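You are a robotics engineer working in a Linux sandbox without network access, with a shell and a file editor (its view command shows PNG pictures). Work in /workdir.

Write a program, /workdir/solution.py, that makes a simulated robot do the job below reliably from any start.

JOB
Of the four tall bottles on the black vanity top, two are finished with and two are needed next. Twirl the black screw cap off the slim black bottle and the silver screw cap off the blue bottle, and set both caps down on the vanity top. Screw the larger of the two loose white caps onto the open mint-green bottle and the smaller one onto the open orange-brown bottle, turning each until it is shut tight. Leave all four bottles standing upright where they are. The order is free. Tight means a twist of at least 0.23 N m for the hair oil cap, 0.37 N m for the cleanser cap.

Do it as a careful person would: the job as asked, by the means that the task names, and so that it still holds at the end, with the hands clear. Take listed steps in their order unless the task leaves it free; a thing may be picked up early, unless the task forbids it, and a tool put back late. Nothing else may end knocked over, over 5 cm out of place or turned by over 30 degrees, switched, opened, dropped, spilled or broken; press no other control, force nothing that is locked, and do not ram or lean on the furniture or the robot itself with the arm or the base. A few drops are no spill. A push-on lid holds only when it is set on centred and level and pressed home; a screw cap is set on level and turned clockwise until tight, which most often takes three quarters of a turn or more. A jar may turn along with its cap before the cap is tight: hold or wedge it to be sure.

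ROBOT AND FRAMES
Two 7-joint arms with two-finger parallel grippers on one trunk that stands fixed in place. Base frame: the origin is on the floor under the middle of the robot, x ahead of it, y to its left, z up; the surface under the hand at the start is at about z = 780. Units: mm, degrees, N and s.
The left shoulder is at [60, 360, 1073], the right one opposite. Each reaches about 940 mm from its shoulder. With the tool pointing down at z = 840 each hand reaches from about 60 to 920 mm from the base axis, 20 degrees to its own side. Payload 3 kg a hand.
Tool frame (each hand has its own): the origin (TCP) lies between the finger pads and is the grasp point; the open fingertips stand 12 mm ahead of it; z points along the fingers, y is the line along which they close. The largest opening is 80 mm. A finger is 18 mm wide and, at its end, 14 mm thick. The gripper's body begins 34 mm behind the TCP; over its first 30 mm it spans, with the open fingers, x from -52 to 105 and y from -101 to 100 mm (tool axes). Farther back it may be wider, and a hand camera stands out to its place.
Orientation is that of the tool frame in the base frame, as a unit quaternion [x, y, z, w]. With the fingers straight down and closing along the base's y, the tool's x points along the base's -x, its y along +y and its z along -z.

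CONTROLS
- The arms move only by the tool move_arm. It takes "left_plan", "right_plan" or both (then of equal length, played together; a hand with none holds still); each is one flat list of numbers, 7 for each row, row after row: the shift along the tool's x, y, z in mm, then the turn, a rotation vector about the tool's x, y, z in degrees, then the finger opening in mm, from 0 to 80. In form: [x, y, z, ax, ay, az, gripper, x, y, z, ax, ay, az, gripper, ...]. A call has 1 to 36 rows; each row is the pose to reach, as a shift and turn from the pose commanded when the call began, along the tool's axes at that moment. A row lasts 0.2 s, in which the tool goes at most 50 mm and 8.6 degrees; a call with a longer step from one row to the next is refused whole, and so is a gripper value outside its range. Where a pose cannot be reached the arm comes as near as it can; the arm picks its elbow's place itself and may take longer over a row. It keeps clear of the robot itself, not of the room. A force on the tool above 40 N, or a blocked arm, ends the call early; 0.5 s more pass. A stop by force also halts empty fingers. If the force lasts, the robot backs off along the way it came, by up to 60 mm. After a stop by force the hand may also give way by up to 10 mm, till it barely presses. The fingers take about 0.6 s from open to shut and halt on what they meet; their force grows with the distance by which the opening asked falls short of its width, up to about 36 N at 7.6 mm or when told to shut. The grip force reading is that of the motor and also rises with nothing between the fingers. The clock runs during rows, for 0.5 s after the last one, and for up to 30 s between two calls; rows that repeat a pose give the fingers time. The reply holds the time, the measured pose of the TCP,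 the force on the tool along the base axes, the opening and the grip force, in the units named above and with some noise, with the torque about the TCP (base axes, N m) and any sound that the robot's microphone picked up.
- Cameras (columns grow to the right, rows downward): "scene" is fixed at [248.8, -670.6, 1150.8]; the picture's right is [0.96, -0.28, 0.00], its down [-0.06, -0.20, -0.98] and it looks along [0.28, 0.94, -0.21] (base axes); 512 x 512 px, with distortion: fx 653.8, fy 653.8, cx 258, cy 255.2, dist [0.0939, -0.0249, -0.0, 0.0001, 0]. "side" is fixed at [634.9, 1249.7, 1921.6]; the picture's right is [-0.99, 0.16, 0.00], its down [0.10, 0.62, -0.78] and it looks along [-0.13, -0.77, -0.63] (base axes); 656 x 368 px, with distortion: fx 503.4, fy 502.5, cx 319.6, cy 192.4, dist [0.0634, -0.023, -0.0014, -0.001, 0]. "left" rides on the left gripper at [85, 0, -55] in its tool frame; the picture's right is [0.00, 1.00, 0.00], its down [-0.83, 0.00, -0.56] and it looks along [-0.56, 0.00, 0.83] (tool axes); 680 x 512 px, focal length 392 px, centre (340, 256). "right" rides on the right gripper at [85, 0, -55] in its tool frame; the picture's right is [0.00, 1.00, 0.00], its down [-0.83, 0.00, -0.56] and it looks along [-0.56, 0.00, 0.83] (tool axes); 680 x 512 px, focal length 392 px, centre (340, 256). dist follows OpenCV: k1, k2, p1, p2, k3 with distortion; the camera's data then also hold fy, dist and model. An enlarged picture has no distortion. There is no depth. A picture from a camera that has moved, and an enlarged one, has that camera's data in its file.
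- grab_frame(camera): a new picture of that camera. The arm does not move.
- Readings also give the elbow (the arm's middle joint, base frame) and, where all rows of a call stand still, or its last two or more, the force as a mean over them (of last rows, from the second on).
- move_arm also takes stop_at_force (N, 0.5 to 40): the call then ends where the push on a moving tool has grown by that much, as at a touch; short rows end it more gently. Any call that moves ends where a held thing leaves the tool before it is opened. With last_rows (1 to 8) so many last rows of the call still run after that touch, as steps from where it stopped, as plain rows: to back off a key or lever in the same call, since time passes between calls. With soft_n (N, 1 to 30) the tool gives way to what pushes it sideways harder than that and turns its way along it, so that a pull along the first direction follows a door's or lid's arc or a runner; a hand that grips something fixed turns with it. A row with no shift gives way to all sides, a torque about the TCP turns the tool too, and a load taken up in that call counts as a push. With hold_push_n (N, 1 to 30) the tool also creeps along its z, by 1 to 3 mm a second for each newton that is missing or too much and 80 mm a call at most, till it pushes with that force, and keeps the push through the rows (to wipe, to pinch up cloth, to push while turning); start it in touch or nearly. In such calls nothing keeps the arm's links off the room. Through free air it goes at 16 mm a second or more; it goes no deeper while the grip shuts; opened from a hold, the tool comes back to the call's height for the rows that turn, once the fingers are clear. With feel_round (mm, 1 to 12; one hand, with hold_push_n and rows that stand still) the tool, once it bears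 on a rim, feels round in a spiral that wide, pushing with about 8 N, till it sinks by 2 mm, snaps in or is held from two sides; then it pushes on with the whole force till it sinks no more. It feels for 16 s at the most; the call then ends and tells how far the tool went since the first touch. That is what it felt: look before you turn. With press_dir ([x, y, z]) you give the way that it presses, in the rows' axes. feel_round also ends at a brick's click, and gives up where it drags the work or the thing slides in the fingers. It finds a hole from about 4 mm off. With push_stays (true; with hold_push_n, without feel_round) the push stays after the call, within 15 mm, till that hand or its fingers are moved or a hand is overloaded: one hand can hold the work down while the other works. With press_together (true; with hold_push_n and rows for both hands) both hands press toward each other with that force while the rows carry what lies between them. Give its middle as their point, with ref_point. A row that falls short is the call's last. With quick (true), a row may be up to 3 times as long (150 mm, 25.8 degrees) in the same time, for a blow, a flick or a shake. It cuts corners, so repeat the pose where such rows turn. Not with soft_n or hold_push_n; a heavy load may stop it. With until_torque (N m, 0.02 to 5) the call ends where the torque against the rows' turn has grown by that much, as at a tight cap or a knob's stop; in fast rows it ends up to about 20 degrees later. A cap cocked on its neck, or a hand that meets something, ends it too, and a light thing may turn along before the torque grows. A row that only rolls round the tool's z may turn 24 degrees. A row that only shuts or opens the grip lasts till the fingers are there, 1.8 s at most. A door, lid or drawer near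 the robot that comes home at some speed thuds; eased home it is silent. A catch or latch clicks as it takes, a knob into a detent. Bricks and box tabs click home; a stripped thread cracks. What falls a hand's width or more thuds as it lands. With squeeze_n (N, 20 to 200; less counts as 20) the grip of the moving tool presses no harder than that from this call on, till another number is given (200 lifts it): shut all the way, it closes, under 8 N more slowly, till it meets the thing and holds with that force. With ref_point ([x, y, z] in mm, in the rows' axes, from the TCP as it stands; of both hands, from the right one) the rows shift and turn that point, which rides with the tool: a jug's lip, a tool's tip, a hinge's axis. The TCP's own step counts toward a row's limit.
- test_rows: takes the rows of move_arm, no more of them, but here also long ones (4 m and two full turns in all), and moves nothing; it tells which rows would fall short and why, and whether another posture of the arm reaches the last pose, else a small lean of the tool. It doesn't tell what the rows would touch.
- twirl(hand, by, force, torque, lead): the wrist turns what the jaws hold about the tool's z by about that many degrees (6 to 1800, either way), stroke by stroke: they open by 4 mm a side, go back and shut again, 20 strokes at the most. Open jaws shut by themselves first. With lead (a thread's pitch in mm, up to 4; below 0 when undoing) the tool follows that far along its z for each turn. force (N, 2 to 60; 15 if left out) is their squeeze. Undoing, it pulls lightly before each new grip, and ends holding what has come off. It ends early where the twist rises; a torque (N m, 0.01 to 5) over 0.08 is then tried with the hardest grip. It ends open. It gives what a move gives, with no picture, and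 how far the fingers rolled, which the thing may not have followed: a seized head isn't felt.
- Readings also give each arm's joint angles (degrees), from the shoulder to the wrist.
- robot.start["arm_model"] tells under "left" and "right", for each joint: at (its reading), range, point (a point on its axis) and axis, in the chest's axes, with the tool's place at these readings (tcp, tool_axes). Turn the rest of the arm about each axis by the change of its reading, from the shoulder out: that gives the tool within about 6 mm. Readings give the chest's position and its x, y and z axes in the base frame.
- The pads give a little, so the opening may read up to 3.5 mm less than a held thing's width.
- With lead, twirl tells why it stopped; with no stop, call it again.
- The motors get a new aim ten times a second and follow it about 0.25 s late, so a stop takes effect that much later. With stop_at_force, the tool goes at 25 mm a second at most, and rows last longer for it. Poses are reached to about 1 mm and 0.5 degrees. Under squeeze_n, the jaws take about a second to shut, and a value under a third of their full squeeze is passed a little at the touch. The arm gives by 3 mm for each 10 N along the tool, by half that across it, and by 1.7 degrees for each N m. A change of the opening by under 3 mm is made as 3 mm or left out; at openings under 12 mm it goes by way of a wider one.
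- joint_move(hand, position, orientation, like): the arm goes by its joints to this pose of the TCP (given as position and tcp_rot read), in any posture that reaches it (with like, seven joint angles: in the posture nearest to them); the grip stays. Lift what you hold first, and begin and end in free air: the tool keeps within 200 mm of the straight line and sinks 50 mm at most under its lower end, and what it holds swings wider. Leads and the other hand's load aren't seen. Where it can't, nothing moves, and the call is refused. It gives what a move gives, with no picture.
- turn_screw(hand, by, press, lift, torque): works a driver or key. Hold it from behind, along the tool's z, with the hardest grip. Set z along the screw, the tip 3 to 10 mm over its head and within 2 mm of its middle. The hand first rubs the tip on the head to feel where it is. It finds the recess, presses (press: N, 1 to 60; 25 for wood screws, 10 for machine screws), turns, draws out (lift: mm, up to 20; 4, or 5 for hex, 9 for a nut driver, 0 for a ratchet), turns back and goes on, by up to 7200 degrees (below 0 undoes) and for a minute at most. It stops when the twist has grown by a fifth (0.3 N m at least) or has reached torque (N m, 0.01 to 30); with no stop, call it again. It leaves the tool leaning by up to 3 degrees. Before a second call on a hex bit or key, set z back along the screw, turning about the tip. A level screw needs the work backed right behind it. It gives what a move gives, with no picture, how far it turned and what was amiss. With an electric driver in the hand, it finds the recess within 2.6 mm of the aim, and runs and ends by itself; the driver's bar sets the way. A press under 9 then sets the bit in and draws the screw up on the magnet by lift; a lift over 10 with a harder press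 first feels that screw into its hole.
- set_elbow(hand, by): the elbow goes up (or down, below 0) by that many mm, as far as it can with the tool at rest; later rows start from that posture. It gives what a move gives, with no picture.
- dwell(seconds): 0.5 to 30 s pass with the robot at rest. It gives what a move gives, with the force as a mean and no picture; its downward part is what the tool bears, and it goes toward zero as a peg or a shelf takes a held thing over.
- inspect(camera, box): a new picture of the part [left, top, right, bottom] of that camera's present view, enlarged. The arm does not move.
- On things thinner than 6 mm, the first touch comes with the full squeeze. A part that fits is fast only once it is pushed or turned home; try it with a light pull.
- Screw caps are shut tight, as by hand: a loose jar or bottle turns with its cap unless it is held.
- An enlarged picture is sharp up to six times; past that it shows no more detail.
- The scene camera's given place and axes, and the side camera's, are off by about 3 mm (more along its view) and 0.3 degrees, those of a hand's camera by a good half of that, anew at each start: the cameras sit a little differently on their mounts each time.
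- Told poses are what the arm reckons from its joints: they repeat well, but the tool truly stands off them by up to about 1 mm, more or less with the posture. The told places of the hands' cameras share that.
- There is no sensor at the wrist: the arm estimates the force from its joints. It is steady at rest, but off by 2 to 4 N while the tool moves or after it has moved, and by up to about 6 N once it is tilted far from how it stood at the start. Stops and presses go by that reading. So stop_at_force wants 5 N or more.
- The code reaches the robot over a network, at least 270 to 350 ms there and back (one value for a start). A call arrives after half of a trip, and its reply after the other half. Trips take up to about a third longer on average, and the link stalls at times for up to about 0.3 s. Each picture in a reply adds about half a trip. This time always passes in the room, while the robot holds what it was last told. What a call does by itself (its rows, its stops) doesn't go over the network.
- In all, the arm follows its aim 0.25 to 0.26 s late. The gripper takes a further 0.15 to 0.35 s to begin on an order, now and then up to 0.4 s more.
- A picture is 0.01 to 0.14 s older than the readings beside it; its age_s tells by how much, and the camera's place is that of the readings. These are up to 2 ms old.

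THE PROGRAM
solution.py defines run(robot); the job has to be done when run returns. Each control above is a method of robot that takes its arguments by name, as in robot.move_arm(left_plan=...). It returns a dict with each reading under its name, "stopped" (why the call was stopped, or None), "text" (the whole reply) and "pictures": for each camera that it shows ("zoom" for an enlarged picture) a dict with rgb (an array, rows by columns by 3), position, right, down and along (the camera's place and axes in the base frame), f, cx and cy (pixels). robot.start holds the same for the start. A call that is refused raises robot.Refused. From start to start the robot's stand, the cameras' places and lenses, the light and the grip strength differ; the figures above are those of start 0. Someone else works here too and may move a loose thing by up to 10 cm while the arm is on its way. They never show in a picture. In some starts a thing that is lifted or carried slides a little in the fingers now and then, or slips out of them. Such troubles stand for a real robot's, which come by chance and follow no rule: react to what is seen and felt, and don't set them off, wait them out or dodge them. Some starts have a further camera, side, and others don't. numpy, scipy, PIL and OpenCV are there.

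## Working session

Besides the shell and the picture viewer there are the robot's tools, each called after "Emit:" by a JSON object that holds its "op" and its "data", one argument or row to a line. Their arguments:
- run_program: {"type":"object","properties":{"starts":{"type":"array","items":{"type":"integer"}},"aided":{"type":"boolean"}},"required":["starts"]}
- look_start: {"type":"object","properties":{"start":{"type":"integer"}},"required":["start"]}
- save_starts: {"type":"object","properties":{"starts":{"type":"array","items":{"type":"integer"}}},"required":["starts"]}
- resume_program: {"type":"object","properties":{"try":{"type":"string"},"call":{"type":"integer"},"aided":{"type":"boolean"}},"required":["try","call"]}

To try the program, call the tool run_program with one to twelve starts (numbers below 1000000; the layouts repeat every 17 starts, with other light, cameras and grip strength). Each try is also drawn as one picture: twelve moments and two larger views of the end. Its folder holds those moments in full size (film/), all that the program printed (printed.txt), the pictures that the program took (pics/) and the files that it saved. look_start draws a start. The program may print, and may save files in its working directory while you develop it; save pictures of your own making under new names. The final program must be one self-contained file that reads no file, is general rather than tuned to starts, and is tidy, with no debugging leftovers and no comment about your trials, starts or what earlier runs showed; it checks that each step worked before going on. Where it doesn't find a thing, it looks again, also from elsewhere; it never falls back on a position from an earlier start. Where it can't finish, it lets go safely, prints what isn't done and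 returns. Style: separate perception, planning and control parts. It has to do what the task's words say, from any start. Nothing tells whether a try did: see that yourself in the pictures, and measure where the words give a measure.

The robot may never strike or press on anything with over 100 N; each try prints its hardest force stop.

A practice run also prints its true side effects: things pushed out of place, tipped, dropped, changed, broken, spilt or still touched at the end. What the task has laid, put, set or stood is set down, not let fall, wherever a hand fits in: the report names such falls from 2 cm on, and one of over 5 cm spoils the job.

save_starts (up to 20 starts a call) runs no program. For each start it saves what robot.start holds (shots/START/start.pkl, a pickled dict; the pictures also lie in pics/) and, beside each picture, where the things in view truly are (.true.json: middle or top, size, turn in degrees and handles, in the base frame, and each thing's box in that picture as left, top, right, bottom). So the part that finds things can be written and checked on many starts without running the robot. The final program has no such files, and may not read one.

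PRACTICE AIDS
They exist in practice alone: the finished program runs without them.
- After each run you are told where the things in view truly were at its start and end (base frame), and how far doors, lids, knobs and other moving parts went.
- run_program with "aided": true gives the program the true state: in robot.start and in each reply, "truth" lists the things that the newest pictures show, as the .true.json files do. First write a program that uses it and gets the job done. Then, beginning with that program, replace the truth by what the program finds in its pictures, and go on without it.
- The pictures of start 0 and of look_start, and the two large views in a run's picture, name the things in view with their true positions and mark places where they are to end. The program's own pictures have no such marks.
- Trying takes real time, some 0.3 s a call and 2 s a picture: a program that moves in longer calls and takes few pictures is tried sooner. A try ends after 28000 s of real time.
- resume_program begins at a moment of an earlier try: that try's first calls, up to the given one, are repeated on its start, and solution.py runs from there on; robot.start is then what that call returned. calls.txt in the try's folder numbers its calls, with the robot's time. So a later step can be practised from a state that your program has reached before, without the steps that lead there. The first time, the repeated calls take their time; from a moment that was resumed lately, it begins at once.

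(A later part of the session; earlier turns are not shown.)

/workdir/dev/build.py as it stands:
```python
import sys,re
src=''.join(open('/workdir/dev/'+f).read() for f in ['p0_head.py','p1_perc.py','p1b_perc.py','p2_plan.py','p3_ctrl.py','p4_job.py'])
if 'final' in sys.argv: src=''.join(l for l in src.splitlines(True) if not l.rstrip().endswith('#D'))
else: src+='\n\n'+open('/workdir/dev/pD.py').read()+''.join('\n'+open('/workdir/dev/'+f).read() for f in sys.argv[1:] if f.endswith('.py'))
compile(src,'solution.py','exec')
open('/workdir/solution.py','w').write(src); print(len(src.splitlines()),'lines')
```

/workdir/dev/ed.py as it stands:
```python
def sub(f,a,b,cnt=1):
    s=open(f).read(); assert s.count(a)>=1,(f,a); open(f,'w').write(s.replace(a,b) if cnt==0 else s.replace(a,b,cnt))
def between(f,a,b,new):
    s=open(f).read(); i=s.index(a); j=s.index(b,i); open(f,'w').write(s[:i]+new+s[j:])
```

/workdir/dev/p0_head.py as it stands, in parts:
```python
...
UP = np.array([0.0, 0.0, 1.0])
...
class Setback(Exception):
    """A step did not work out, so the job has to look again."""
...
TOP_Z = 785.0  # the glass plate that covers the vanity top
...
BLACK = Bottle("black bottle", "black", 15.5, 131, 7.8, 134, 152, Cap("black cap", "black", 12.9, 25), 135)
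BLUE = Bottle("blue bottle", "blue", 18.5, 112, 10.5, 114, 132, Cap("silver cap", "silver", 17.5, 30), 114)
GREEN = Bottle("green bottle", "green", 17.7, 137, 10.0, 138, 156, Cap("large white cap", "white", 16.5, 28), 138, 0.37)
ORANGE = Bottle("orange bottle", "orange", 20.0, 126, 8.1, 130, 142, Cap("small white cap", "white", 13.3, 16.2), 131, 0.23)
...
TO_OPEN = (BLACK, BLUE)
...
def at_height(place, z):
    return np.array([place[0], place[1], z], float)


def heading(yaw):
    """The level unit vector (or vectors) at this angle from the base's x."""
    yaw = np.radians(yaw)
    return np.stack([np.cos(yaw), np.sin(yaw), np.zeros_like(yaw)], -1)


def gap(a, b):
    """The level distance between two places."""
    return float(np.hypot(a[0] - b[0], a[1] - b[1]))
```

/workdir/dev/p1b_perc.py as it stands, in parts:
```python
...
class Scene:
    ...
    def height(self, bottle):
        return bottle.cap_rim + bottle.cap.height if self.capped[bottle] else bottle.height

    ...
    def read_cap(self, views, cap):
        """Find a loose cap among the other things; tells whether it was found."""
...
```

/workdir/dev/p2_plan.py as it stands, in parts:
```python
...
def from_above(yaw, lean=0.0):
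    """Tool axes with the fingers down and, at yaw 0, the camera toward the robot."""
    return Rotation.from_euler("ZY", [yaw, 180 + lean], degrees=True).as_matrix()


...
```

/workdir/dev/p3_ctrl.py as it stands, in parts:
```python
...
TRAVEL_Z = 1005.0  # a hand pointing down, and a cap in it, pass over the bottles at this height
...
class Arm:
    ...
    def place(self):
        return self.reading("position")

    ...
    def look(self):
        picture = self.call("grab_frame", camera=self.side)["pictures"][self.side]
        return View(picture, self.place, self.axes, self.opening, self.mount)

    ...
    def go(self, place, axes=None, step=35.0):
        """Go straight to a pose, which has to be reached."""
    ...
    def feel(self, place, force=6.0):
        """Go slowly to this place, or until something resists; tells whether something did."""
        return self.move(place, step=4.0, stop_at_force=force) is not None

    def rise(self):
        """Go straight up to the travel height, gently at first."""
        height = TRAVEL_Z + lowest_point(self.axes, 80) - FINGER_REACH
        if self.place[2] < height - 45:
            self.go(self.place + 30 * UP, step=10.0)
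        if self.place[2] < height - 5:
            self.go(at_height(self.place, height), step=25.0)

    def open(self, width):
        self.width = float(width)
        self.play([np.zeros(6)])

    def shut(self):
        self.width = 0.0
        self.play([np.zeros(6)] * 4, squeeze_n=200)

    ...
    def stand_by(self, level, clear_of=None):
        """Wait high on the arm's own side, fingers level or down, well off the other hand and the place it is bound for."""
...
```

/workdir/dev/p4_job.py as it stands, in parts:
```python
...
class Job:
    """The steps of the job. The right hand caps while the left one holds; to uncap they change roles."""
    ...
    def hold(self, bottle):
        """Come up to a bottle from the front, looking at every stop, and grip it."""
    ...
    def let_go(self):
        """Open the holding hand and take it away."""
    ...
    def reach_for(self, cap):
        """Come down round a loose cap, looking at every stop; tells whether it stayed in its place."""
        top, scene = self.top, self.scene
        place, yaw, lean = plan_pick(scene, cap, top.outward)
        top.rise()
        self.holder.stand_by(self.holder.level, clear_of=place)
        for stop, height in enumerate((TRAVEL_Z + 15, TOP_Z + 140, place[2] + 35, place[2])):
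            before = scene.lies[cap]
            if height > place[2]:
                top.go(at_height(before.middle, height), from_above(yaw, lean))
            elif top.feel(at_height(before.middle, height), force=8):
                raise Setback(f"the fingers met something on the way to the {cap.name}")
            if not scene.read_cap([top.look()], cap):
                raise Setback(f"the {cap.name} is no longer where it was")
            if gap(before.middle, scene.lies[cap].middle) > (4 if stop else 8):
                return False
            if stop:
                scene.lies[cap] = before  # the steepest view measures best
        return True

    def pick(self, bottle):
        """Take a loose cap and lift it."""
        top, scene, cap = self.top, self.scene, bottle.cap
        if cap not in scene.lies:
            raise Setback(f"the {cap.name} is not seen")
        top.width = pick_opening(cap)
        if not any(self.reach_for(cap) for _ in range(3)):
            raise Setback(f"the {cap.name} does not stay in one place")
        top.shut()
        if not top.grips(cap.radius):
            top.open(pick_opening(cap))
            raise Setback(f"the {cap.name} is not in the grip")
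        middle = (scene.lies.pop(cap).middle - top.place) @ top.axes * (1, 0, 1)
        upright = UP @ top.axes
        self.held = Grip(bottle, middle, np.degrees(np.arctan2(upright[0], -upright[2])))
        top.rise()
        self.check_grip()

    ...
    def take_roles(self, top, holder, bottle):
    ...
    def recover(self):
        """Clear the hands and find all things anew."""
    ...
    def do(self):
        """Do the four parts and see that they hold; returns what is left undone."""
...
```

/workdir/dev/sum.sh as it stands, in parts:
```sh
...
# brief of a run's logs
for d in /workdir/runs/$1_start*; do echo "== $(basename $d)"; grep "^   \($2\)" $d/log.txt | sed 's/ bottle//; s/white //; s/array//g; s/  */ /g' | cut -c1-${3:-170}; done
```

```bash
cd /workdir/runs; for s in 2 3; do echo == $s; grep -n "^   \(cap small\|SETBACK\|global\|sight\|is_capped black\|felt\|seat\)\|reach_for.*move_arm right" 023_start$s/log.txt | sed 's/ white//; s/array//g; s/  */ /g' | cut -c1-110 | sed -n '12,70p' | grep -v "^[0-9]*:# .*stand_by"; done | awk '{ if ($0 ~ /reach_for/) {printf "%s ", $1 " " $2; match($0, /\[ ?[0-9.]+ [-0-9. ]+\]/); print substr($0, RSTART, RLENGTH)} else print }' | head -100
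```

```text
== 2
86:# 61 [ 520.6 -139.8 811.2]
105:# 73 [ 496.1 -134.6 1020.1]
109:# 75 [ 497. -134.8 925.4]
113:# 77 [ 497.4 -134.4 845.2]
117:# 79 [ 497.2 -135. 811.2]
148: sight green bottle [ 1.24 -0.81 -74.4 ] [ 0.04 -0.15 0.02 0. 0. 0. ] 0.47 [-0.06 0.49]
152: seat large cap -0.11 [ 0.1 0. 26.5] 15.2 [-0.8 0.8 2.9]
203:# 134 [ 479.8 -264.8 1019.4]
207: cap small cap [-0.3 0.6]
208:# 136 [ 500.4 -257.9 1019.7]
211: cap small cap [-0.15 0.76]
212:# 138 [ 501.2 -257. 925. ]
215: cap small cap [0.12 0.46]
216:# 140 [ 501.2 -257.7 836.7]
219: cap small cap [1.53 0.34]
220:# 142 [ 500.4 -257.5 801.1]
224: cap small cap [-34.98 26.78]
227:# 146 [ 466.3 -231.3 1019.7]
231: cap small cap [0. 0.29]
232: SETBACK the small cap does not stay in one place
242: is_capped black bottle True 0.67 -0.07
254: cap small cap [-0.62 0.47]
259:# 160 [ 500.5 -257.5 1020.3]
262: cap small cap [-0.51 0.6 ]
263:# 162 [ 500.5 -257.1 925.4]
266: cap small cap [0.29 0.63]
267:# 164 [ 501.1 -257.8 836.1]
270: cap small cap [1.62 0.27]
271:# 166 [ 500. -257.3 801.3]
275: cap small cap [-34.29 26.89]
278:# 170 [ 467.2 -231.6 1018.8]
282: cap small cap [0.17 0.46]
283:# 172 [ 502. -258. 1020.6]
286: cap small cap [-0.24 0.69]
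287:# 174 [ 500.3 -256.8 925. ]
290: cap small cap [0.29 0.85]
291:# 176 [ 500.4 -257.4 835.5]
294: cap small cap [1.8 0.16]
295:# 178 [ 500.9 -257.5 802.2]
299: cap small cap [-30.89 27.89]
300: SETBACK the small cap does not stay in one place
313: is_capped black bottle True 0.65 -0.06
326: cap small cap [-0.6 0.69]
354: sight black bottle [ -0.55 0.32 -74.2 ] [-0.04 0.15 -0.04 -0. -0. -0. ] 0.76 [ 0.25 -0.18]
365: SETBACK the black cap is no longer in the grip
382: is_capped black bottle False -0.11 0.43
394: cap small cap [-0.7 0.58]
422: sight black bottle [ -6.45 1.2 -74.8 ] [ 1.48 0.23 1.17 -0. 0.01 -0. ] 0.8 [-0.35 0.3 ]
423: SETBACK the top of the black bottle is not seen over the holding hand
440: is_capped black bottle True 0.46 -0.14
452: cap small cap [-0.76 0.81]
480: sight blue bottle [ 0.66 0.1 -60.6 ] [ 0.11 0.28 0.15 -0. 0. -0. ] 0.81 [0.46 0.7 ]
515: is_capped black bottle True 0.47 -0.13
529: cap small cap [-0.79 0.44]
534:# 319 [ 499. -258. 1019.9]
537: cap small cap [-0.21 0.67]
538:# 321 [ 501.7 -257. 924.7]
541: cap small cap [0.25 0.47]
542:# 323 [ 501. -256.5 835.4]
== 3
86:# 63 [523.6 -28.3 845.7]
90:# 65 [522.5 -28.1 811.3]
108:# 77 [ 485.1 -83.4 1020. ]
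112:# 79 [484.8 -82.9 925.1]
116:# 81 [484.9 -83.7 845.5]
120:# 83 [485.8 -84.4 811. ]
151: sight green bottle [ -0.15 -0.32 -75. ] [-0.19 -0.02 -0.15 -0. -0. 0. ] 0.48 [ 1.75 -0.32]
155: seat large cap 0.11 [ 1.14 0. 26.3 ] 15.3 [-1.2 -1.8 2.5]
190:# 130 [ 467.9 -215.2 1020.9]
194: cap small cap [ 0.86 -1.51]
195:# 132 [ 439.3 -302.2 1020.3]
198: cap small cap [ 0.79 -1.08]
199:# 134 [ 440.8 -302.5 925.7]
202: cap small cap [ 1. -0.93]
203:# 136 [ 438.8 -302.2 833.6]
206: cap small cap [ 1.51 -1.08]
207:# 138 [ 439.6 -301.5 799.5]
210: cap small cap [ 1.86 -0.89]
217: SETBACK the small cap is no longer in the grip
229: is_capped black bottle True 0.58 0.11
240: global small cap [ 390.14 -251.36 793.1 ] 0.39
245: global small cap [ 388.78 -251.99 793.1 ] 0.98
246: cap small cap [-0.22 0.01]
251:# 163 [ 388.6 -251.8 1020.5]
254: cap small cap [-0.48 -0.36]
255:# 165 [ 388.6 -251.9 925.5]
258: cap small cap [-1.11 0.1 ]
259:# 167 [ 388.8 -253.4 834.3]
262: cap small cap [-3.14 0.07]
263:# 169 [ 388.9 -251.4 798.3]
266: cap small cap [-4.98 0.58]
269:# 173 [ 384.4 -251.3 1020. ]
272: cap small cap [-0.38 0.05]
273:# 175 [ 388.5 -252. 924.4]
276: cap small cap [-0.99 -0. ]
277:# 177 [ 388.9 -251.7 834.7]
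280: cap small cap [-2.84 0.29]
281:# 179 [ 388.7 -252.2 799.3]
284: cap small cap [-4.85 0.21]
```

```bash
cd /workdir/dev; cat > e9.py <<'EOF'
from ed import *
P,J,L='p1b_perc.py','p4_job.py','p2_plan.py'
between(J,'        for stop, height in enumerate((TRAVEL_Z + 15','    def pick(self','''        for stop, height in enumerate((TRAVEL_Z + 15, TOP_Z + 140, place[2] + 35)):
            before = scene.lies[cap]
            top.go(at_height(before.middle, height), from_above(yaw, lean))
            if not scene.read_cap([top.look()], cap):
                raise Setback(f"the {cap.name} is no longer where it was")
            if gap(before.middle, scene.lies[cap].middle) > 6:
                return False
            if stop:
                scene.lies[cap] = before  # the steepest view measures best
        if top.feel(at_height(top.place, place[2]), force=8):
            raise Setback(f"the fingers met something on the way to the {cap.name}")
        return True

''')
sub(J,'top.feel(at_height(top.place, place[2]), force=8)','top.feel(at_height(scene.lies[cap].middle, place[2]), force=8)')
EOF
python3 e9.py
cat > x6.py <<'EOF'
def run(robot):
    job = Job(robot); job.recover(); s = job.scene
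    job.take_roles(job.right, job.left, GREEN); hol = job.holder
    k = int(abs(robot.start['left_position'][0]) * 10) % 2
    moves = [((BLACK, -60, 40), (GREEN, 70, 20)), ((BLUE, 40, -45), (ORANGE, -35, -50))][k]; print('case', moves[0][1:], moves[1][1:])
    job.top.stand_by(False)
    stale = dict(s.feet)
    for b, dx, dy in moves:
        job.top.go(at_height(s.feet[b], TRAVEL_Z + 40), from_above(s.facing))
        job.hold(b); d = dx * heading(s.facing) + dy * heading(s.facing + 90); p = hol.place
        hol.go(p + 8 * UP); hol.go(p + 8 * UP + d, step=10); hol.go(p + d); job.let_go(); s.feet[b] = s.feet[b] + d
    s.feet = stale
    real = job.recover
    def skip(): job.recover = real
    job.recover = skip
    seat, count = job.seat, {}
    def bad(bottle, foot):
        if bottle not in count:
            count[bottle] = 1
            if (bottle == GREEN) == (k == 0): job.held.tilt += 9; job.held.middle[0] += bottle.cap.height / 2 * np.sin(np.radians(9)); print('TILT', bottle.name)
            else: job.held.middle[0] += 3.5; print('SHIFT', bottle.name)
        seat(bottle, foot)
    job.seat = bad
    print(job.do())
EOF
python3 build.py x6.py
```

```text
1350 lines
```

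Emit:
{"op": "run_program", "data": {
  "starts": [4,5],
  "aided": true
}}

```text
start 4: the program crashed; ended at 73 s after 35 calls; force stops 1, the hardest at 45 N; side effects: none; picture: runs/024_start4/film.png
truly, at the start (base frame, mm): styling gel bottle middle [587.0, 209.0, 861.0], turned -85.0 degrees; toner bottle middle [598.0, 79.0, 851.0], turned -85.0 degrees; cleanser bottle middle [610.0, -50.0, 863.0], turned -85.0 degrees; hair oil bottle middle [621.0, -180.0, 856.0], turned -85.0 degrees; styling gel cap middle [587.0, 209.0, 932.0], turned -85.0 degrees; toner cap middle [598.0, 79.0, 914.0], turned -85.0 degrees; serum cap middle [791.0, 398.0, 906.0], turned -85.0 degrees; trinket box middle [824.0, 423.0, 996.0], turned -85.0 degrees; cuticle oil cap middle [826.0, 299.0, 864.0], turned -85.0 degrees; hair oil cap middle [532.0, -188.0, 793.0], turned -85.0 degrees; potted succulent middle [832.0, -346.0, 880.0], turned -85.0 degrees; cuticle oil bottle middle [826.0, 299.0, 834.0], turned -85.0 degrees; wedge perfume bottle middle [831.0, 258.0, 822.0], turned -85.0 degrees; serum bottle middle [791.0, 398.0, 857.0], turned -85.0 degrees; glass plate middle [641.0, 13.0, 782.0], turned -83.0 degrees; night cream cap middle [791.0, 448.0, 891.0], turned -85.0 degrees
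truly, at the end (base frame, mm): styling gel bottle middle [587.0, 209.0, 861.0], turned -85.0 degrees; toner bottle middle [598.0, 79.0, 851.0], turned -85.0 degrees; cleanser bottle middle [610.0, -50.0, 863.0], turned -85.0 degrees; hair oil bottle middle [621.0, -180.0, 856.0], turned -85.0 degrees; styling gel cap middle [587.0, 209.0, 932.0], turned -85.0 degrees; toner cap middle [598.0, 79.0, 914.0], turned -85.0 degrees; cuticle oil cap middle [826.0, 299.0, 864.0], turned -85.0 degrees; serum cap middle [791.0, 398.0, 906.0], turned -85.0 degrees; glass plate middle [641.0, 13.0, 782.0], turned -83.0 degrees; trinket box middle [824.0, 423.0, 996.0], turned -85.0 degrees; wedge perfume bottle middle [831.0, 258.0, 822.0], turned -85.0 degrees; cuticle oil bottle middle [826.0, 299.0, 834.0], turned -85.0 degrees; serum bottle middle [791.0, 398.0, 857.0], turned -85.0 degrees; cleanser cap middle [520.0, -59.0, 799.0], turned -85.0 degrees; lash case lid middle [823.0, 340.0, 818.0], turned to -0.0 degrees (shut 0.0, open 100.0); night cream cap middle [791.0, 448.0, 891.0], turned -85.0 degrees
truly, parts that move: mirror power key slides from 0 (shut) to 2 (open) mm: -0 at the start, -0 to -0 on the way, -0 at the end; mirror dimmer key slides from 0 (shut) to 2 (open) mm: -0 at the start, -0 to -0 on the way, -0 at the end; mirror colour key slides from 0 (shut) to 2 (open) mm: -0 at the start, -0 to -0 on the way, -0 at the end; wide vanity drawer slides from 0 (shut) to 281 (open) mm: 24 at the start, 24 to 24 on the way, 24 at the end; contour palette lid turns from 0 (shut) to 130 (open) degrees: -0 at the start, -0 to -0 on the way, -0 at the end; end vanity drawer slides from 0 (shut) to 281 (open) mm: 0 at the start, 0 to 0 on the way, 0 at the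 end; lash case lid turns from 0 (shut) to 100 (open) degrees: -0 at the start, -0 to -0 on the way, -0 at the end
case (-60, 40) (70, 20)
Traceback (most recent call last):
  File "solution.py", line 1335, in run
    job.top.go(at_height(s.feet[b], TRAVEL_Z + 40), from_above(s.facing))
    ~~~~~~~~~~^^^^^^^^^^^^^^^^^^^^^^^^^^^^^^^^^^^^^^^^^^^^^^^^^^^^^^^^^^^
  File "solution.py", line 779, in go
    raise Setback(f"the {self.side} arm was stopped: {stopped}")
<run_path>.Setback: the right arm was stopped: stopped in row 16 (left hand): the force on the tool passed its limit at 45 N (the readings are from after the stop) (hand on the other arm); the commanded pose is now the measured one

start 5: the program crashed; ended at 99 s after 54 calls; force stops 0; side effects: none; picture: runs/024_start5/film.png
truly, at the start (base frame, mm): styling gel bottle middle [622.0, 193.0, 861.0], turned -88.0 degrees; toner bottle middle [625.0, 63.0, 851.0], turned -88.0 degrees; cleanser bottle middle [629.0, -67.0, 863.0], turned -88.0 degrees; hair oil bottle middle [633.0, -197.0, 856.0], turned -88.0 degrees; styling gel cap middle [622.0, 193.0, 932.0], turned -88.0 degrees; toner cap middle [625.0, 63.0, 914.0], turned -88.0 degrees; powder brush middle [859.0, 372.0, 1232.0], turned -88.0 degrees; buffing brush middle [834.0, 403.0, 1224.0], turned -88.0 degrees; lily hair clip middle [850.0, -543.0, 1042.0], turned -131.0 degrees; potted succulent middle [833.0, -375.0, 880.0], turned -88.0 degrees; brush holder middle [870.0, 407.0, 1183.0], turned -88.0 degrees; liner brush middle [833.0, 440.0, 1223.0], turned -88.0 degrees; claw clip jaw middle [887.0, -499.0, 1020.0], turned to -0.0 degrees (shut 0.0, open 38.0); blush brush middle [883.0, 393.0, 1228.0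], turned -88.0 degrees; claw clip middle [889.0, -487.0, 997.0], turned -131.0 degrees; trinket box lid middle [871.0, 393.0, 1029.0], turned to -0.0 degrees (shut 0.0, open 95.0)
truly, at the end (base frame, mm): styling gel bottle middle [622.0, 193.0, 861.0], turned -88.0 degrees; toner bottle middle [666.0, 20.0, 851.0], turned -89.0 degrees; cleanser bottle middle [651.0, -81.0, 863.0], turned -78.0 degrees; hair oil bottle middle [633.0, -197.0, 856.0], turned -88.0 degrees; toner cap middle [666.0, 20.0, 914.0], turned -89.0 degrees; hair oil cap middle [543.0, -200.0, 793.0], turned -88.0 degrees; styling gel cap middle [622.0, 193.0, 932.0], turned -88.0 degrees; cleanser cap middle [539.0, -70.0, 799.0], turned -88.0 degrees; cherry lip oil cap middle [871.0, -231.0, 848.0], turned -88.0 degrees; potted succulent middle [833.0, -375.0, 880.0], turned -88.0 degrees; coral lip oil cap middle [887.0, -213.0, 861.0], turned -88.0 degrees; lemon lip oil cap middle [874.0, -271.0, 847.0], turned -88.0 degrees; cherry lip oil bottle middle [871.0, -231.0, 825.0], turned -88.0 degrees; glass plate middle [664.0, -6.0, 782.0], turned -87.0 degrees; brow pencil cap middle [861.0, 434.0, 1063.0], turned -88.0 degrees; coral lip oil bottle middle [887.0, -213.0, 832.0], turned -88.0 degrees
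truly, parts that move: claw clip jaw turns from 0 (shut) to 38 (open) degrees: -0 at the start, -0 to -0 on the way, -0 at the end; trinket box lid turns from 0 (shut) to 95 (open) degrees: -0 at the start, -0 to -0 on the way, -0 at the end; mirror dimmer key slides from 0 (shut) to 2 (open) mm: -0 at the start, -0 to -0 on the way, -0 at the end; mirror power key slides from 0 (shut) to 2 (open) mm: -0 at the start, -0 to -0 on the way, -0 at the end; mirror colour key slides from 0 (shut) to 2 (open) mm: -0 at the start, -0 to -0 on the way, -0 at the end; wide vanity drawer slides from 0 (shut) to 281 (open) mm: 24 at the start, 24 to 24 on the way, 24 at the end; contour palette lid turns from 0 (shut) to 130 (open) degrees: -0 at the start, -0 to -0 on the way, -0 at the end; end vanity drawer slides from 0 (shut) to 281 (open) mm: 0 at the start, 0 to 0 on the way, 0 at the end
case (40, -45) (-35, -50)
Traceback (most recent call last):
  File "solution.py", line 1336, in run
    job.hold(b); d = dx * heading(s.facing) + dy * heading(s.facing + 90); p = hol.place
    ~~~~~~~~^^^
  File "solution.py", line 938, in hold
    yaw = plan_hold(scene, bottle)
  File "solution.py", line 642, in plan_hold
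    raise Setback(f"there is no room to hold the {bottle.name}")
<run_path>.Setback: there is no room to hold the orange bottle
```

```bash
cd /workdir/dev; python3 - <<'EOF'
from ed import *
between('x6.py','    job.take_roles','    k = int','')
between('x6.py','    job.top.stand_by(False)','    s.feet = stale','''    stale = dict(s.feet)
    for b, dx, dy in moves:
        a, o = (job.left, job.right) if b in TO_OPEN else (job.right, job.left)
        a.stand_by(False); o.stand_by(False, clear_of=s.feet[b]); ax = from_above(s.facing); a.width = 60
        p = s.feet[b] + (s.height(b) - 4) * UP; d = dx * heading(s.facing) + dy * heading(s.facing + 90)
        a.go(at_height(p, 1030), ax); a.go(p, step=15); a.shut(); a.go(p + 8 * UP); a.go(p + 8 * UP + d, step=6); a.go(p + d, step=3); a.open(60); a.rise()
    a.stand_by(False)
''')
sub('x6.py','((BLUE, 40, -45), (ORANGE, -35, -50))','((BLUE, 40, -25), (ORANGE, -35, -50))')
EOF
python3 build.py x6.py
```

```text
1350 lines
```

Emit:
{"op": "run_program", "data": {
  "starts": [4,5],
  "aided": true
}}

```text
start 4: the program crashed; ended at 45 s after 23 calls; force stops 0; side effects: dark jar was pushed out of place; cleanser is still touched; picture: runs/025_start4/film.png
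truly, at the start (base frame, mm): styling gel bottle middle [587.0, 209.0, 861.0], turned -85.0 degrees; toner bottle middle [598.0, 79.0, 851.0], turned -85.0 degrees; cleanser bottle middle [610.0, -50.0, 863.0], turned -85.0 degrees; hair oil bottle middle [621.0, -180.0, 856.0], turned -85.0 degrees; styling gel cap middle [587.0, 209.0, 932.0], turned -85.0 degrees; toner cap middle [598.0, 79.0, 914.0], turned -85.0 degrees; serum cap middle [791.0, 398.0, 906.0], turned -85.0 degrees; trinket box middle [824.0, 423.0, 996.0], turned -85.0 degrees; cuticle oil cap middle [826.0, 299.0, 864.0], turned -85.0 degrees; hair oil cap middle [532.0, -188.0, 793.0], turned -85.0 degrees; potted succulent middle [832.0, -346.0, 880.0], turned -85.0 degrees; cuticle oil bottle middle [826.0, 299.0, 834.0], turned -85.0 degrees; wedge perfume bottle middle [831.0, 258.0, 822.0], turned -85.0 degrees; serum bottle middle [791.0, 398.0, 857.0], turned -85.0 degrees; glass plate middle [641.0, 13.0, 782.0], turned -83.0 degrees; night cream cap middle [791.0, 448.0, 891.0], turned -85.0 degrees
truly, at the end (base frame, mm): styling gel bottle middle [523.0, 243.0, 861.0], turned -85.0 degrees; toner bottle middle [598.0, 79.0, 851.0], turned -85.0 degrees; cleanser bottle middle [676.0, -23.0, 863.0], turned -84.0 degrees; hair oil bottle middle [621.0, -180.0, 856.0], turned -85.0 degrees; toner cap middle [598.0, 79.0, 914.0], turned -85.0 degrees; glass plate middle [641.0, 13.0, 782.0], turned -83.0 degrees; styling gel cap middle [523.0, 243.0, 932.0], turned -85.0 degrees; cleanser cap middle [520.0, -59.0, 799.0], turned -85.0 degrees; mirror dimmer key middle [834.0, -3.0, 789.0], slid to -0.0 (shut 0.0, open 2.0); mirror power key middle [830.0, 33.0, 789.0],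 slid to -0.0 (shut 0.0, open 2.0); mirror colour key middle [827.0, 68.0, 789.0], slid to -0.0 (shut 0.0, open 2.0); hair oil cap middle [532.0, -188.0, 793.0], turned -85.0 degrees; coral lip oil cap middle [876.0, -181.0, 861.0], turned -85.0 degrees; cherry lip oil cap middle [861.0, -200.0, 848.0], turned -85.0 degrees; coral lip oil bottle middle [876.0, -181.0, 832.0], turned -85.0 degrees; cherry lip oil bottle middle [861.0, -200.0, 825.0], turned -85.0 degrees
truly, parts that move: lash case lid turns from 0 (shut) to 100 (open) degrees: -0 at the start, -0 to -0 on the way, -0 at the end; wide vanity drawer slides from 0 (shut) to 281 (open) mm: 24 at the start, 24 to 24 on the way, 24 at the end; blush palette lid turns from 0 (shut) to 130 (open) degrees: -0 at the start, -0 to -0 on the way, -0 at the end; contour palette lid turns from 0 (shut) to 130 (open) degrees: -0 at the start, -0 to -0 on the way, -0 at the end; mirror dimmer key slides from 0 (shut) to 2 (open) mm: -0 at the start, -0 to -0 on the way, -0 at the end; mirror power key slides from 0 (shut) to 2 (open) mm: -0 at the start, -0 to -0 on the way, -0 at the end; mirror colour key slides from 0 (shut) to 2 (open) mm: -0 at the start, -0 to -0 on the way, -0 at the end; end vanity drawer slides from 0 (shut) to 281 (open) mm: 0 at the start, 0 to 0 on the way, 0 at the end
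case (-60, 40) (70, 20)
Traceback (most recent call last):
  File "solution.py", line 1336, in run
    a.go(at_height(p, 1030), ax); a.go(p, step=15); a.shut(); a.go(p + 8 * UP); a.go(p + 8 * UP + d, step=6); a.go(p + d, step=3); a.open(60); a.rise()
                                                                                                              ~~~~^^^^^^^^^^^^^^^
  File "solution.py", line 784, in go
    raise Setback(f"the {self.side} arm did not reach its pose")
<run_path>.Setback: the right arm did not reach its pose

start 5: the program crashed; ended at 46 s after 23 calls; force stops 0; side effects: argan oil was pushed out of place; argan oil is still touched; picture: runs/025_start5/film.png
truly, at the start (base frame, mm): styling gel bottle middle [622.0, 193.0, 861.0], turned -88.0 degrees; toner bottle middle [625.0, 63.0, 851.0], turned -88.0 degrees; cleanser bottle middle [629.0, -67.0, 863.0], turned -88.0 degrees; hair oil bottle middle [633.0, -197.0, 856.0], turned -88.0 degrees; styling gel cap middle [622.0, 193.0, 932.0], turned -88.0 degrees; toner cap middle [625.0, 63.0, 914.0], turned -88.0 degrees; powder brush middle [859.0, 372.0, 1232.0], turned -88.0 degrees; buffing brush middle [834.0, 403.0, 1224.0], turned -88.0 degrees; lily hair clip middle [850.0, -543.0, 1042.0], turned -131.0 degrees; potted succulent middle [833.0, -375.0, 880.0], turned -88.0 degrees; brush holder middle [870.0, 407.0, 1183.0], turned -88.0 degrees; liner brush middle [833.0, 440.0, 1223.0], turned -88.0 degrees; claw clip jaw middle [887.0, -499.0, 1020.0], turned to -0.0 degrees (shut 0.0, open 38.0); blush brush middle [883.0, 393.0, 1228.0], turned -88.0 degrees; claw clip middle [889.0, -487.0, 997.0], turned -131.0 degrees; trinket box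 lid middle [871.0, 393.0, 1029.0], turned to -0.0 degrees (shut 0.0, open 95.0)
truly, at the end (base frame, mm): styling gel bottle middle [622.0, 193.0, 861.0], turned -88.0 degrees; toner bottle middle [666.0, 39.0, 851.0], turned -88.0 degrees; cleanser bottle middle [629.0, -67.0, 863.0], turned -88.0 degrees; hair oil bottle middle [599.0, -250.0, 856.0], turned -88.0 degrees; hair oil cap middle [543.0, -200.0, 793.0], turned -88.0 degrees; cleanser cap middle [539.0, -70.0, 799.0], turned -88.0 degrees; end vanity drawer middle [611.0, -222.0, 682.0], slid to 0.0 (shut 0.0, open 281.0); styling gel cap middle [622.0, 193.0, 932.0], turned -88.0 degrees; potted succulent middle [833.0, -375.0, 880.0], turned -88.0 degrees; cherry lip oil cap middle [871.0, -231.0, 848.0], turned -88.0 degrees; lemon lip oil cap middle [874.0, -271.0, 847.0], turned -88.0 degrees; cherry lip oil bottle middle [871.0, -231.0, 825.0], turned -88.0 degrees; glass plate middle [664.0, -6.0, 782.0], turned -87.0 degrees; lemon lip oil bottle middle [874.0, -271.0, 825.0], turned -88.0 degrees; coral lip oil cap middle [887.0, -213.0, 861.0], turned -88.0 degrees; wooden coaster middle [830.0, -374.0, 786.0], turned -88.0 degrees
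truly, parts that move: claw clip jaw turns from 0 (shut) to 38 (open) degrees: -0 at the start, -0 to -0 on the way, -0 at the end; trinket box lid turns from 0 (shut) to 95 (open) degrees: -0 at the start, -0 to -0 on the way, -0 at the end; mirror colour key slides from 0 (shut) to 2 (open) mm: -0 at the start, -0 to -0 on the way, -0 at the end; mirror power key slides from 0 (shut) to 2 (open) mm: -0 at the start, -0 to -0 on the way, -0 at the end; mirror dimmer key slides from 0 (shut) to 2 (open) mm: -0 at the start, -0 to -0 on the way, -0 at the end; wide vanity drawer slides from 0 (shut) to 281 (open) mm: 24 at the start, 24 to 24 on the way, 24 at the end; contour palette lid turns from 0 (shut) to 130 (open) degrees: -0 at the start, -0 to -0 on the way, -0 at the end; end vanity drawer slides from 0 (shut) to 281 (open) mm: 0 at the start, 0 to 0 on the way, 0 at the end
case (40, -25) (-35, -50)
Traceback (most recent call last):
  File "solution.py", line 1336, in run
    a.go(at_height(p, 1030), ax); a.go(p, step=15); a.shut(); a.go(p + 8 * UP); a.go(p + 8 * UP + d, step=6); a.go(p + d, step=3); a.open(60); a.rise()
                                                                                                              ~~~~^^^^^^^^^^^^^^^
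  File "solution.py", line 784, in go
    raise Setback(f"the {self.side} arm did not reach its pose")
<run_path>.Setback: the right arm did not reach its pose
```

```bash
cd /workdir/dev; tail -3 ../runs/025_start4/log.txt | cut -c1-200; sed -i 's/a.go(p + 8 \* UP); a.go(p + 8 \* UP + d, step=6); a.go(p + d, step=3)/p = a.place; a.move(p + 8 * UP); a.move(p + 8 * UP + d, step=6); a.feel(p + d)/' x6.py; python3 build.py x6.py
```

```text
# 21 ['run', '<module>'] move_arm right {}  [675.8 -22.5 944.8] o 19.5 39.9 F [ 0. -1. -1.] Tz -0.07 q [88. -7. 58. 28.] t 42.3
# 22 ['run', '<module>'] move_arm right {}  [676.  -22.3 944.8] o 19.5 39.5 F [-1. -2. 12.] Tz -0.1 q [88. -8. 58. 28.] t 43.8
# 23 ['run', '<module>'] move_arm right {}  [676.8 -23.1 944.7] o 19.5 40.3 F [-2. -1. 23.] Tz -0.04 q [88. -7. 57. 28.] t 45.3
1350 lines
```

Emit:
{"op": "run_program", "data": {
  "starts": [4,5],
  "aided": true
}}

```text
start 4: the program ran to its end; ended at 529 s after 252 calls; force stops 1, the hardest at 40 N; side effects: dark jar was pushed out of place; picture: runs/026_start4/film.png
truly, at the start (base frame, mm): styling gel bottle middle [587.0, 209.0, 861.0], turned -85.0 degrees; toner bottle middle [598.0, 79.0, 851.0], turned -85.0 degrees; cleanser bottle middle [610.0, -50.0, 863.0], turned -85.0 degrees; hair oil bottle middle [621.0, -180.0, 856.0], turned -85.0 degrees; styling gel cap middle [587.0, 209.0, 932.0], turned -85.0 degrees; toner cap middle [598.0, 79.0, 914.0], turned -85.0 degrees; serum cap middle [791.0, 398.0, 906.0], turned -85.0 degrees; trinket box middle [824.0, 423.0, 996.0], turned -85.0 degrees; cuticle oil cap middle [826.0, 299.0, 864.0], turned -85.0 degrees; hair oil cap middle [532.0, -188.0, 793.0], turned -85.0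 degrees; potted succulent middle [832.0, -346.0, 880.0], turned -85.0 degrees; cuticle oil bottle middle [826.0, 299.0, 834.0], turned -85.0 degrees; wedge perfume bottle middle [831.0, 258.0, 822.0], turned -85.0 degrees; serum bottle middle [791.0, 398.0, 857.0], turned -85.0 degrees; glass plate middle [641.0, 13.0, 782.0], turned -83.0 degrees; night cream cap middle [791.0, 448.0, 891.0], turned -85.0 degrees
truly, at the end (base frame, mm): styling gel bottle middle [524.0, 243.0, 861.0], turned -85.0 degrees; toner bottle middle [599.0, 79.0, 851.0], turned -85.0 degrees; cleanser bottle middle [678.0, -24.0, 863.0], turned -85.0 degrees; hair oil bottle middle [621.0, -182.0, 856.0], turned -85.0 degrees; toner cap middle [599.0, 79.0, 914.0], turned -85.0 degrees; trinket box middle [824.0, 423.0, 996.0], turned -85.0 degrees; serum cap middle [791.0, 398.0, 906.0], turned -85.0 degrees; hair oil cap middle [532.0, -189.0, 793.0], turned -97.0 degrees; dahlia hair clip middle [487.0, -491.0, 796.0], turned -128.0 degrees; night cream cap middle [791.0, 448.0, 891.0], turned -85.0 degrees; lily hair clip middle [837.0, -537.0, 1095.0], turned -128.0 degrees; rose hair clip middle [863.0, -496.0, 1163.0], turned -128.0 degrees; dahlia hair clip middle [786.0, -594.0, 1074.0], turned -128.0 degrees; cosmetics rack middle [817.0, 531.0, 1025.0], turned -85.0 degrees; mini claw clip middle [823.0, -560.0, 1177.0], turned -128.0 degrees; lily hair clip middle [767.0, -624.0, 1193.0], turned -128.0 degrees
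truly, parts that move: lash case lid turns from 0 (shut) to 100 (open) degrees: -0 at the start, -0 to -0 on the way, -0 at the end; wide vanity drawer slides from 0 (shut) to 281 (open) mm: 24 at the start, 24 to 24 on the way, 24 at the end; blush palette lid turns from 0 (shut) to 130 (open) degrees: -0 at the start, -0 to -0 on the way, -0 at the end; contour palette lid turns from 0 (shut) to 130 (open) degrees: -0 at the start, -0 to -0 on the way, -0 at the end; mirror dimmer key slides from 0 (shut) to 2 (open) mm: -0 at the start, -0 to -0 on the way, -0 at the end; mirror power key slides from 0 (shut) to 2 (open) mm: -0 at the start, -0 to -0 on the way, -0 at the end; mirror colour key slides from 0 (shut) to 2 (open) mm: -0 at the start, -0 to -0 on the way, -0 at the end; end vanity drawer slides from 0 (shut) to 281 (open) mm: 0 at the start, 0 to 0 on the way, 0 at the end
case (-60, 40) (70, 20)
MOVED 29 styling gel bottle [587.0, 209.0, 861.0] [524.0, 243.0, 861.0] 0
MOVED 29 cleanser bottle [610.0, -50.0, 863.0] [678.0, -24.0, 863.0] 0
Looking again: the left camera could not be calibrated.
Looking again: there is no room to hold the green bottle.
SHIFT orange bottle
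Looking again: the small white cap did not go onto the neck.
Looking again: the small white cap did not go onto the neck.
Looking again: there is no room to set down the black cap.
While clearing the hands: there is no room to set down the black cap.
While clearing the hands: there is no room to set down the black cap.
While clearing the hands: there is no room to set down the black cap.
While clearing the hands: there is no room to set down the black cap.
While clearing the hands: there is no room to set down the black cap.
While clearing the hands: there is no room to set down the black cap.
While clearing the hands: there is no room to set down the black cap.
While clearing the hands: there is no room to set down the black cap.
While clearing the hands: there is no room to set down the black cap.
While clearing the hands: there is no room to set down the black cap.
While clearing the hands: there is no room to set down the black cap.
While clearing the hands: there is no room to set down the black cap.
['the green bottle is not shut tight', 'the orange bottle is not shut tight', 'the black cap is not off and set down', 'the silver cap is not off and set down']

start 5: the program ran to its end; ended at 664 s after 320 calls; force stops 0; side effects: none; picture: runs/026_start5/film.png
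truly, at the start (base frame, mm): styling gel bottle middle [622.0, 193.0, 861.0], turned -88.0 degrees; toner bottle middle [625.0, 63.0, 851.0], turned -88.0 degrees; cleanser bottle middle [629.0, -67.0, 863.0], turned -88.0 degrees; hair oil bottle middle [633.0, -197.0, 856.0], turned -88.0 degrees; styling gel cap middle [622.0, 193.0, 932.0], turned -88.0 degrees; toner cap middle [625.0, 63.0, 914.0], turned -88.0 degrees; powder brush middle [859.0, 372.0, 1232.0], turned -88.0 degrees; buffing brush middle [834.0, 403.0, 1224.0], turned -88.0 degrees; lily hair clip middle [850.0, -543.0, 1042.0], turned -131.0 degrees; potted succulent middle [833.0, -375.0, 880.0], turned -88.0 degrees; brush holder middle [870.0, 407.0, 1183.0], turned -88.0 degrees; liner brush middle [833.0, 440.0, 1223.0], turned -88.0 degrees; claw clip jaw middle [887.0, -499.0, 1020.0], turned to -0.0 degrees (shut 0.0, open 38.0); blush brush middle [883.0, 393.0, 1228.0], turned -88.0 degrees; claw clip middle [889.0, -487.0, 997.0], turned -131.0 degrees; trinket box lid middle [871.0, 393.0, 1029.0], turned to -0.0 degrees (shut 0.0, open 95.0)
truly, at the end (base frame, mm): styling gel bottle middle [622.0, 193.0, 861.0], turned -88.0 degrees; toner bottle middle [666.0, 39.0, 851.0], turned -88.0 degrees; cleanser bottle middle [630.0, -66.0, 863.0], turned -90.0 degrees; hair oil bottle middle [598.0, -249.0, 856.0], turned -89.0 degrees; hair oil cap middle [598.0, -249.0, 924.0], turned -170.0 degrees; cleanser cap middle [630.0, -66.0, 937.0], turned 157.0 degrees; buffing brush middle [834.0, 403.0, 1224.0], turned -88.0 degrees; liner brush middle [833.0, 440.0, 1223.0], turned -88.0 degrees; styling gel cap middle [538.0, 191.0, 797.0], turned -127.0 degrees; brush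 holder middle [870.0, 407.0, 1183.0], turned -88.0 degrees; brow pencil cap middle [861.0, 434.0, 1063.0], turned -88.0 degrees; powder brush middle [859.0, 372.0, 1232.0], turned -88.0 degrees; trinket box lid middle [871.0, 393.0, 1029.0], turned to -0.0 degrees (shut 0.0, open 95.0); dahlia hair clip middle [480.0, -499.0, 796.0], turned -131.0 degrees; lip gloss cap middle [879.0, 443.0, 1069.0], turned -88.0 degrees; trinket box middle [871.0, 393.0, 996.0], turned -88.0 degrees
truly, parts that move: claw clip jaw turns from 0 (shut) to 38 (open) degrees: -0 at the start, -0 to -0 on the way, -0 at the end; trinket box lid turns from 0 (shut) to 95 (open) degrees: -0 at the start, -0 to -0 on the way, -0 at the end; mirror colour key slides from 0 (shut) to 2 (open) mm: -0 at the start, -0 to -0 on the way, -0 at the end; mirror power key slides from 0 (shut) to 2 (open) mm: -0 at the start, -0 to -0 on the way, -0 at the end; mirror dimmer key slides from 0 (shut) to 2 (open) mm: -0 at the start, -0 to -0 on the way, -0 at the end; wide vanity drawer slides from 0 (shut) to 281 (open) mm: 24 at the start, 24 to 24 on the way, 24 at the end; contour palette lid turns from 0 (shut) to 130 (open) degrees: -0 at the start, -0 to -0 on the way, -0 at the end; end vanity drawer slides from 0 (shut) to 281 (open) mm: 0 at the start, 0 to 0 on the way, 0 at the end
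case (40, -25) (-35, -50)
MOVED 29 toner bottle [625.0, 63.0, 851.0] [666.0, 39.0, 851.0] 0
MOVED 29 hair oil bottle [633.0, -197.0, 856.0] [598.0, -249.0, 856.0] 0
SHIFT green bottle
The large white cap bore a twist of 0.51 N m.
Looking again: the orange bottle is no longer where it was.
MOVED 177 hair oil cap [548.0, -201.0, 793.0] [547.0, -121.0, 793.0] 0
TILT orange bottle
The small white cap bore a twist of 0.45 N m.
[]
```

```bash
cd /workdir/runs; for s in 4 5; do echo == $s; grep -B2 -A1 "^   felt\|^   seat\|passed its limit" 026_start$s/log.txt | sed 's/ white//; s/array//g; s/  */ /g; s/the commanded pose.*got//; s/ q \[.*//' | cut -c1-330; done; grep "in_hand small\|sight orange" 026_start4/log.txt | cut -c1-170
```

```text
== 4
# 130 ['seat', 'bad'] move_arm right {} [ 617.8 -178.8 945.5] o 25.9 40.3 F [ 2. 1. -0.] Tz 0.24
# 131 ['feel', 'seat'] move_arm right {'stop_at_force': 6.0} stopped in row 2 (right hand): the force on the tool changed by as much as was asked;  [ 618.1 -178.6 944.2] o 25.9 40.1 F [1. 1. 1.] Tz 0.29
 seat small cap -0.1 [ 3.62 0. 13.9 ] -3.29 [1.1 0.6 0.7]
# 132 ['seat', 'bad'] move_arm right {'hold_push_n': 8, 'feel_round': 4} stopped in row 5 (right hand): it sank and bears again, or is held from two sides; the commanded pose is now the measured one [ 621.4 -180.8 936.1] o 25.9 40.1 F [-0. 1. 1.] Tz 0.05
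 the right tool went since the first touch: [3.1, -2.6, -8.1] | stopped in row 5 (right hand): it sank and bears again, or is held from two sides; the commanded pose is now the measured one
 felt 4.81 [ 3. -1.93 -4.81]
 SETBACK the small cap did not go onto the neck
--
# 186 ['seat', 'bad'] move_arm right {} [ 620.1 -180.5 946.6] o 25.9 39.6 F [1. 2. 1.] Tz 0.16
# 187 ['feel', 'seat'] move_arm right {'stop_at_force': 6.0} stopped in row 3 (right hand): the force on the tool changed by as much as was asked;  [ 620.4 -180.9 944.8] o 25.9 40.1 F [1. 2. 1.] Tz 0.2
 seat small cap 0.0 [ 1.82 0. 14.4 ] -3.4 [0.6 1.7 0.6]
# 188 ['seat', 'bad'] move_arm right {'hold_push_n': 8, 'feel_round': 4} [ 622.3 -182.3 936.6] o 25.9 40.3 F [-3. 6. 8.] Tz -0.01
 the right tool went since the first touch: [1.2, -1.3, -0.2]
 felt 4.8 [ 2.39 -1.47 -4.8 ]
 SETBACK the small cap did not go onto the neck
--
# 246 ['feel', 'retire'] move_arm left {'stop_at_force': 6.0} [514. 6.9 932.3] o 25.1 40.2 F [-0. 1. -1.] Tz 0.12
# 247 ['feel', 'retire'] move_arm left {'stop_at_force': 6.0} [515.2 6.1 864.8] o 24.9 39.8 F [-0. 1. 1.] Tz 0.16
# 248 ['feel', 'retire'] move_arm left {'stop_at_force': 6.0} stopped in row 16 (left hand): the force on the tool passed its limit at 40 N (the readings are from after the stop); the commanded pose is now the measured one [514.7 6.4 807.6] o 24.9 40.4 F [0. 2. 0.] Tz 0.14
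# 249 ['open', 'retire'] move_arm left {} [514.7 6.5 807.7] o 49.8 0.0 F [0. 2. 0.] Tz 0.13
== 5
# 83 ['seat', 'bad'] move_arm right {} [624.7 -64.7 973. ] o 32.6 22.9 F [ 0. -2. 1.] Tz 0.05
# 84 ['feel', 'seat'] move_arm right {'stop_at_force': 6.0} stopped in row 4 (right hand): the force on the tool changed by as much as was asked;  [625.2 -64.9 966.2] o 32.6 22.8 F [ 0. -0. 1.] Tz 0.08
 seat large cap -0.12 [ 4. 0. 25.8] 0.61 [ 0. -0.5 1.3]
# 85 ['seat', 'bad'] move_arm right {'hold_push_n': 8, 'feel_round': 4} stopped in row 5 (right hand): it sank and bears again, or is held from two sides; the commanded pose is now the measured one [627.2 -67.3 951.9] o 32.6 23.2 F [ 0. -0. 0.] Tz 0.06
 the right tool went since the first touch: [1.9, -2.5, -14.6] | stopped in row 5 (right hand): it sank and bears again, or is held from two sides; the commanded pose is now the measured one
 felt 14.91 [ 2.09 -1.88 -14.91]
# 86 ['twirl', 'tighten'] twirl right {'by': 450, 'force': 15, 'lead': 3.0, 'torque': 0.52} it turns too hard, or the strokes slip, at about 0.46 N m [627.6 -68.9 949.9] o 50.3 0.0 F [ 1. -2. 1.] Tz -0.05
--
# 204 ['seat', 'bad'] move_arm right {} [ 595.3 -246.9 946.1] o 26.3 22.7 F [-0. -2. 1.] Tz 0.17
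# 205 ['feel', 'seat'] move_arm right {'stop_at_force': 6.0} stopped in row 4 (right hand): the force on the tool changed by as much as was asked;  [ 596. -248.1 932.8] o 26.3 22.9 F [ 2. -3. 2.] Tz 0.0
 seat small cap 9.21 [ 0.57 0. 14.4 ] 8.32 [ 1.8 -3.2 1.6]
# 206 ['open', 'seat'] move_arm right {} [ 595.3 -247.4 932.9] o 36.3 0.1 F [ 0. -3. 2.] Tz 0.03
   in_hand small white cap [ 0.73 -0.24  8.44 -0.57] 0.41 [ 0.73 -0.24  8.44 -0.57] 0.41 (array([ 0.31, -0.23,  9.9 ]), 0)
   sight orange bottle [ -1.24  -0.19 -64.7 ] [ 0.07  0.06  0.06 -0.   -0.   -0.  ] 0.58 [ 0.66 -0.39]
   in_hand small white cap [ 1.82  0.81  4.36 -1.15] 0.54 [ 1.82  0.81  4.36 -1.15] 0.54 (array([ 0.39, -0.09,  5.9 ]), 0)
   sight orange bottle [ -1.34  -0.2  -64.4 ] [ 0.2   0.11  0.14 -0.    0.   -0.  ] 0.59 [ 0.56 -0.6 ]
```

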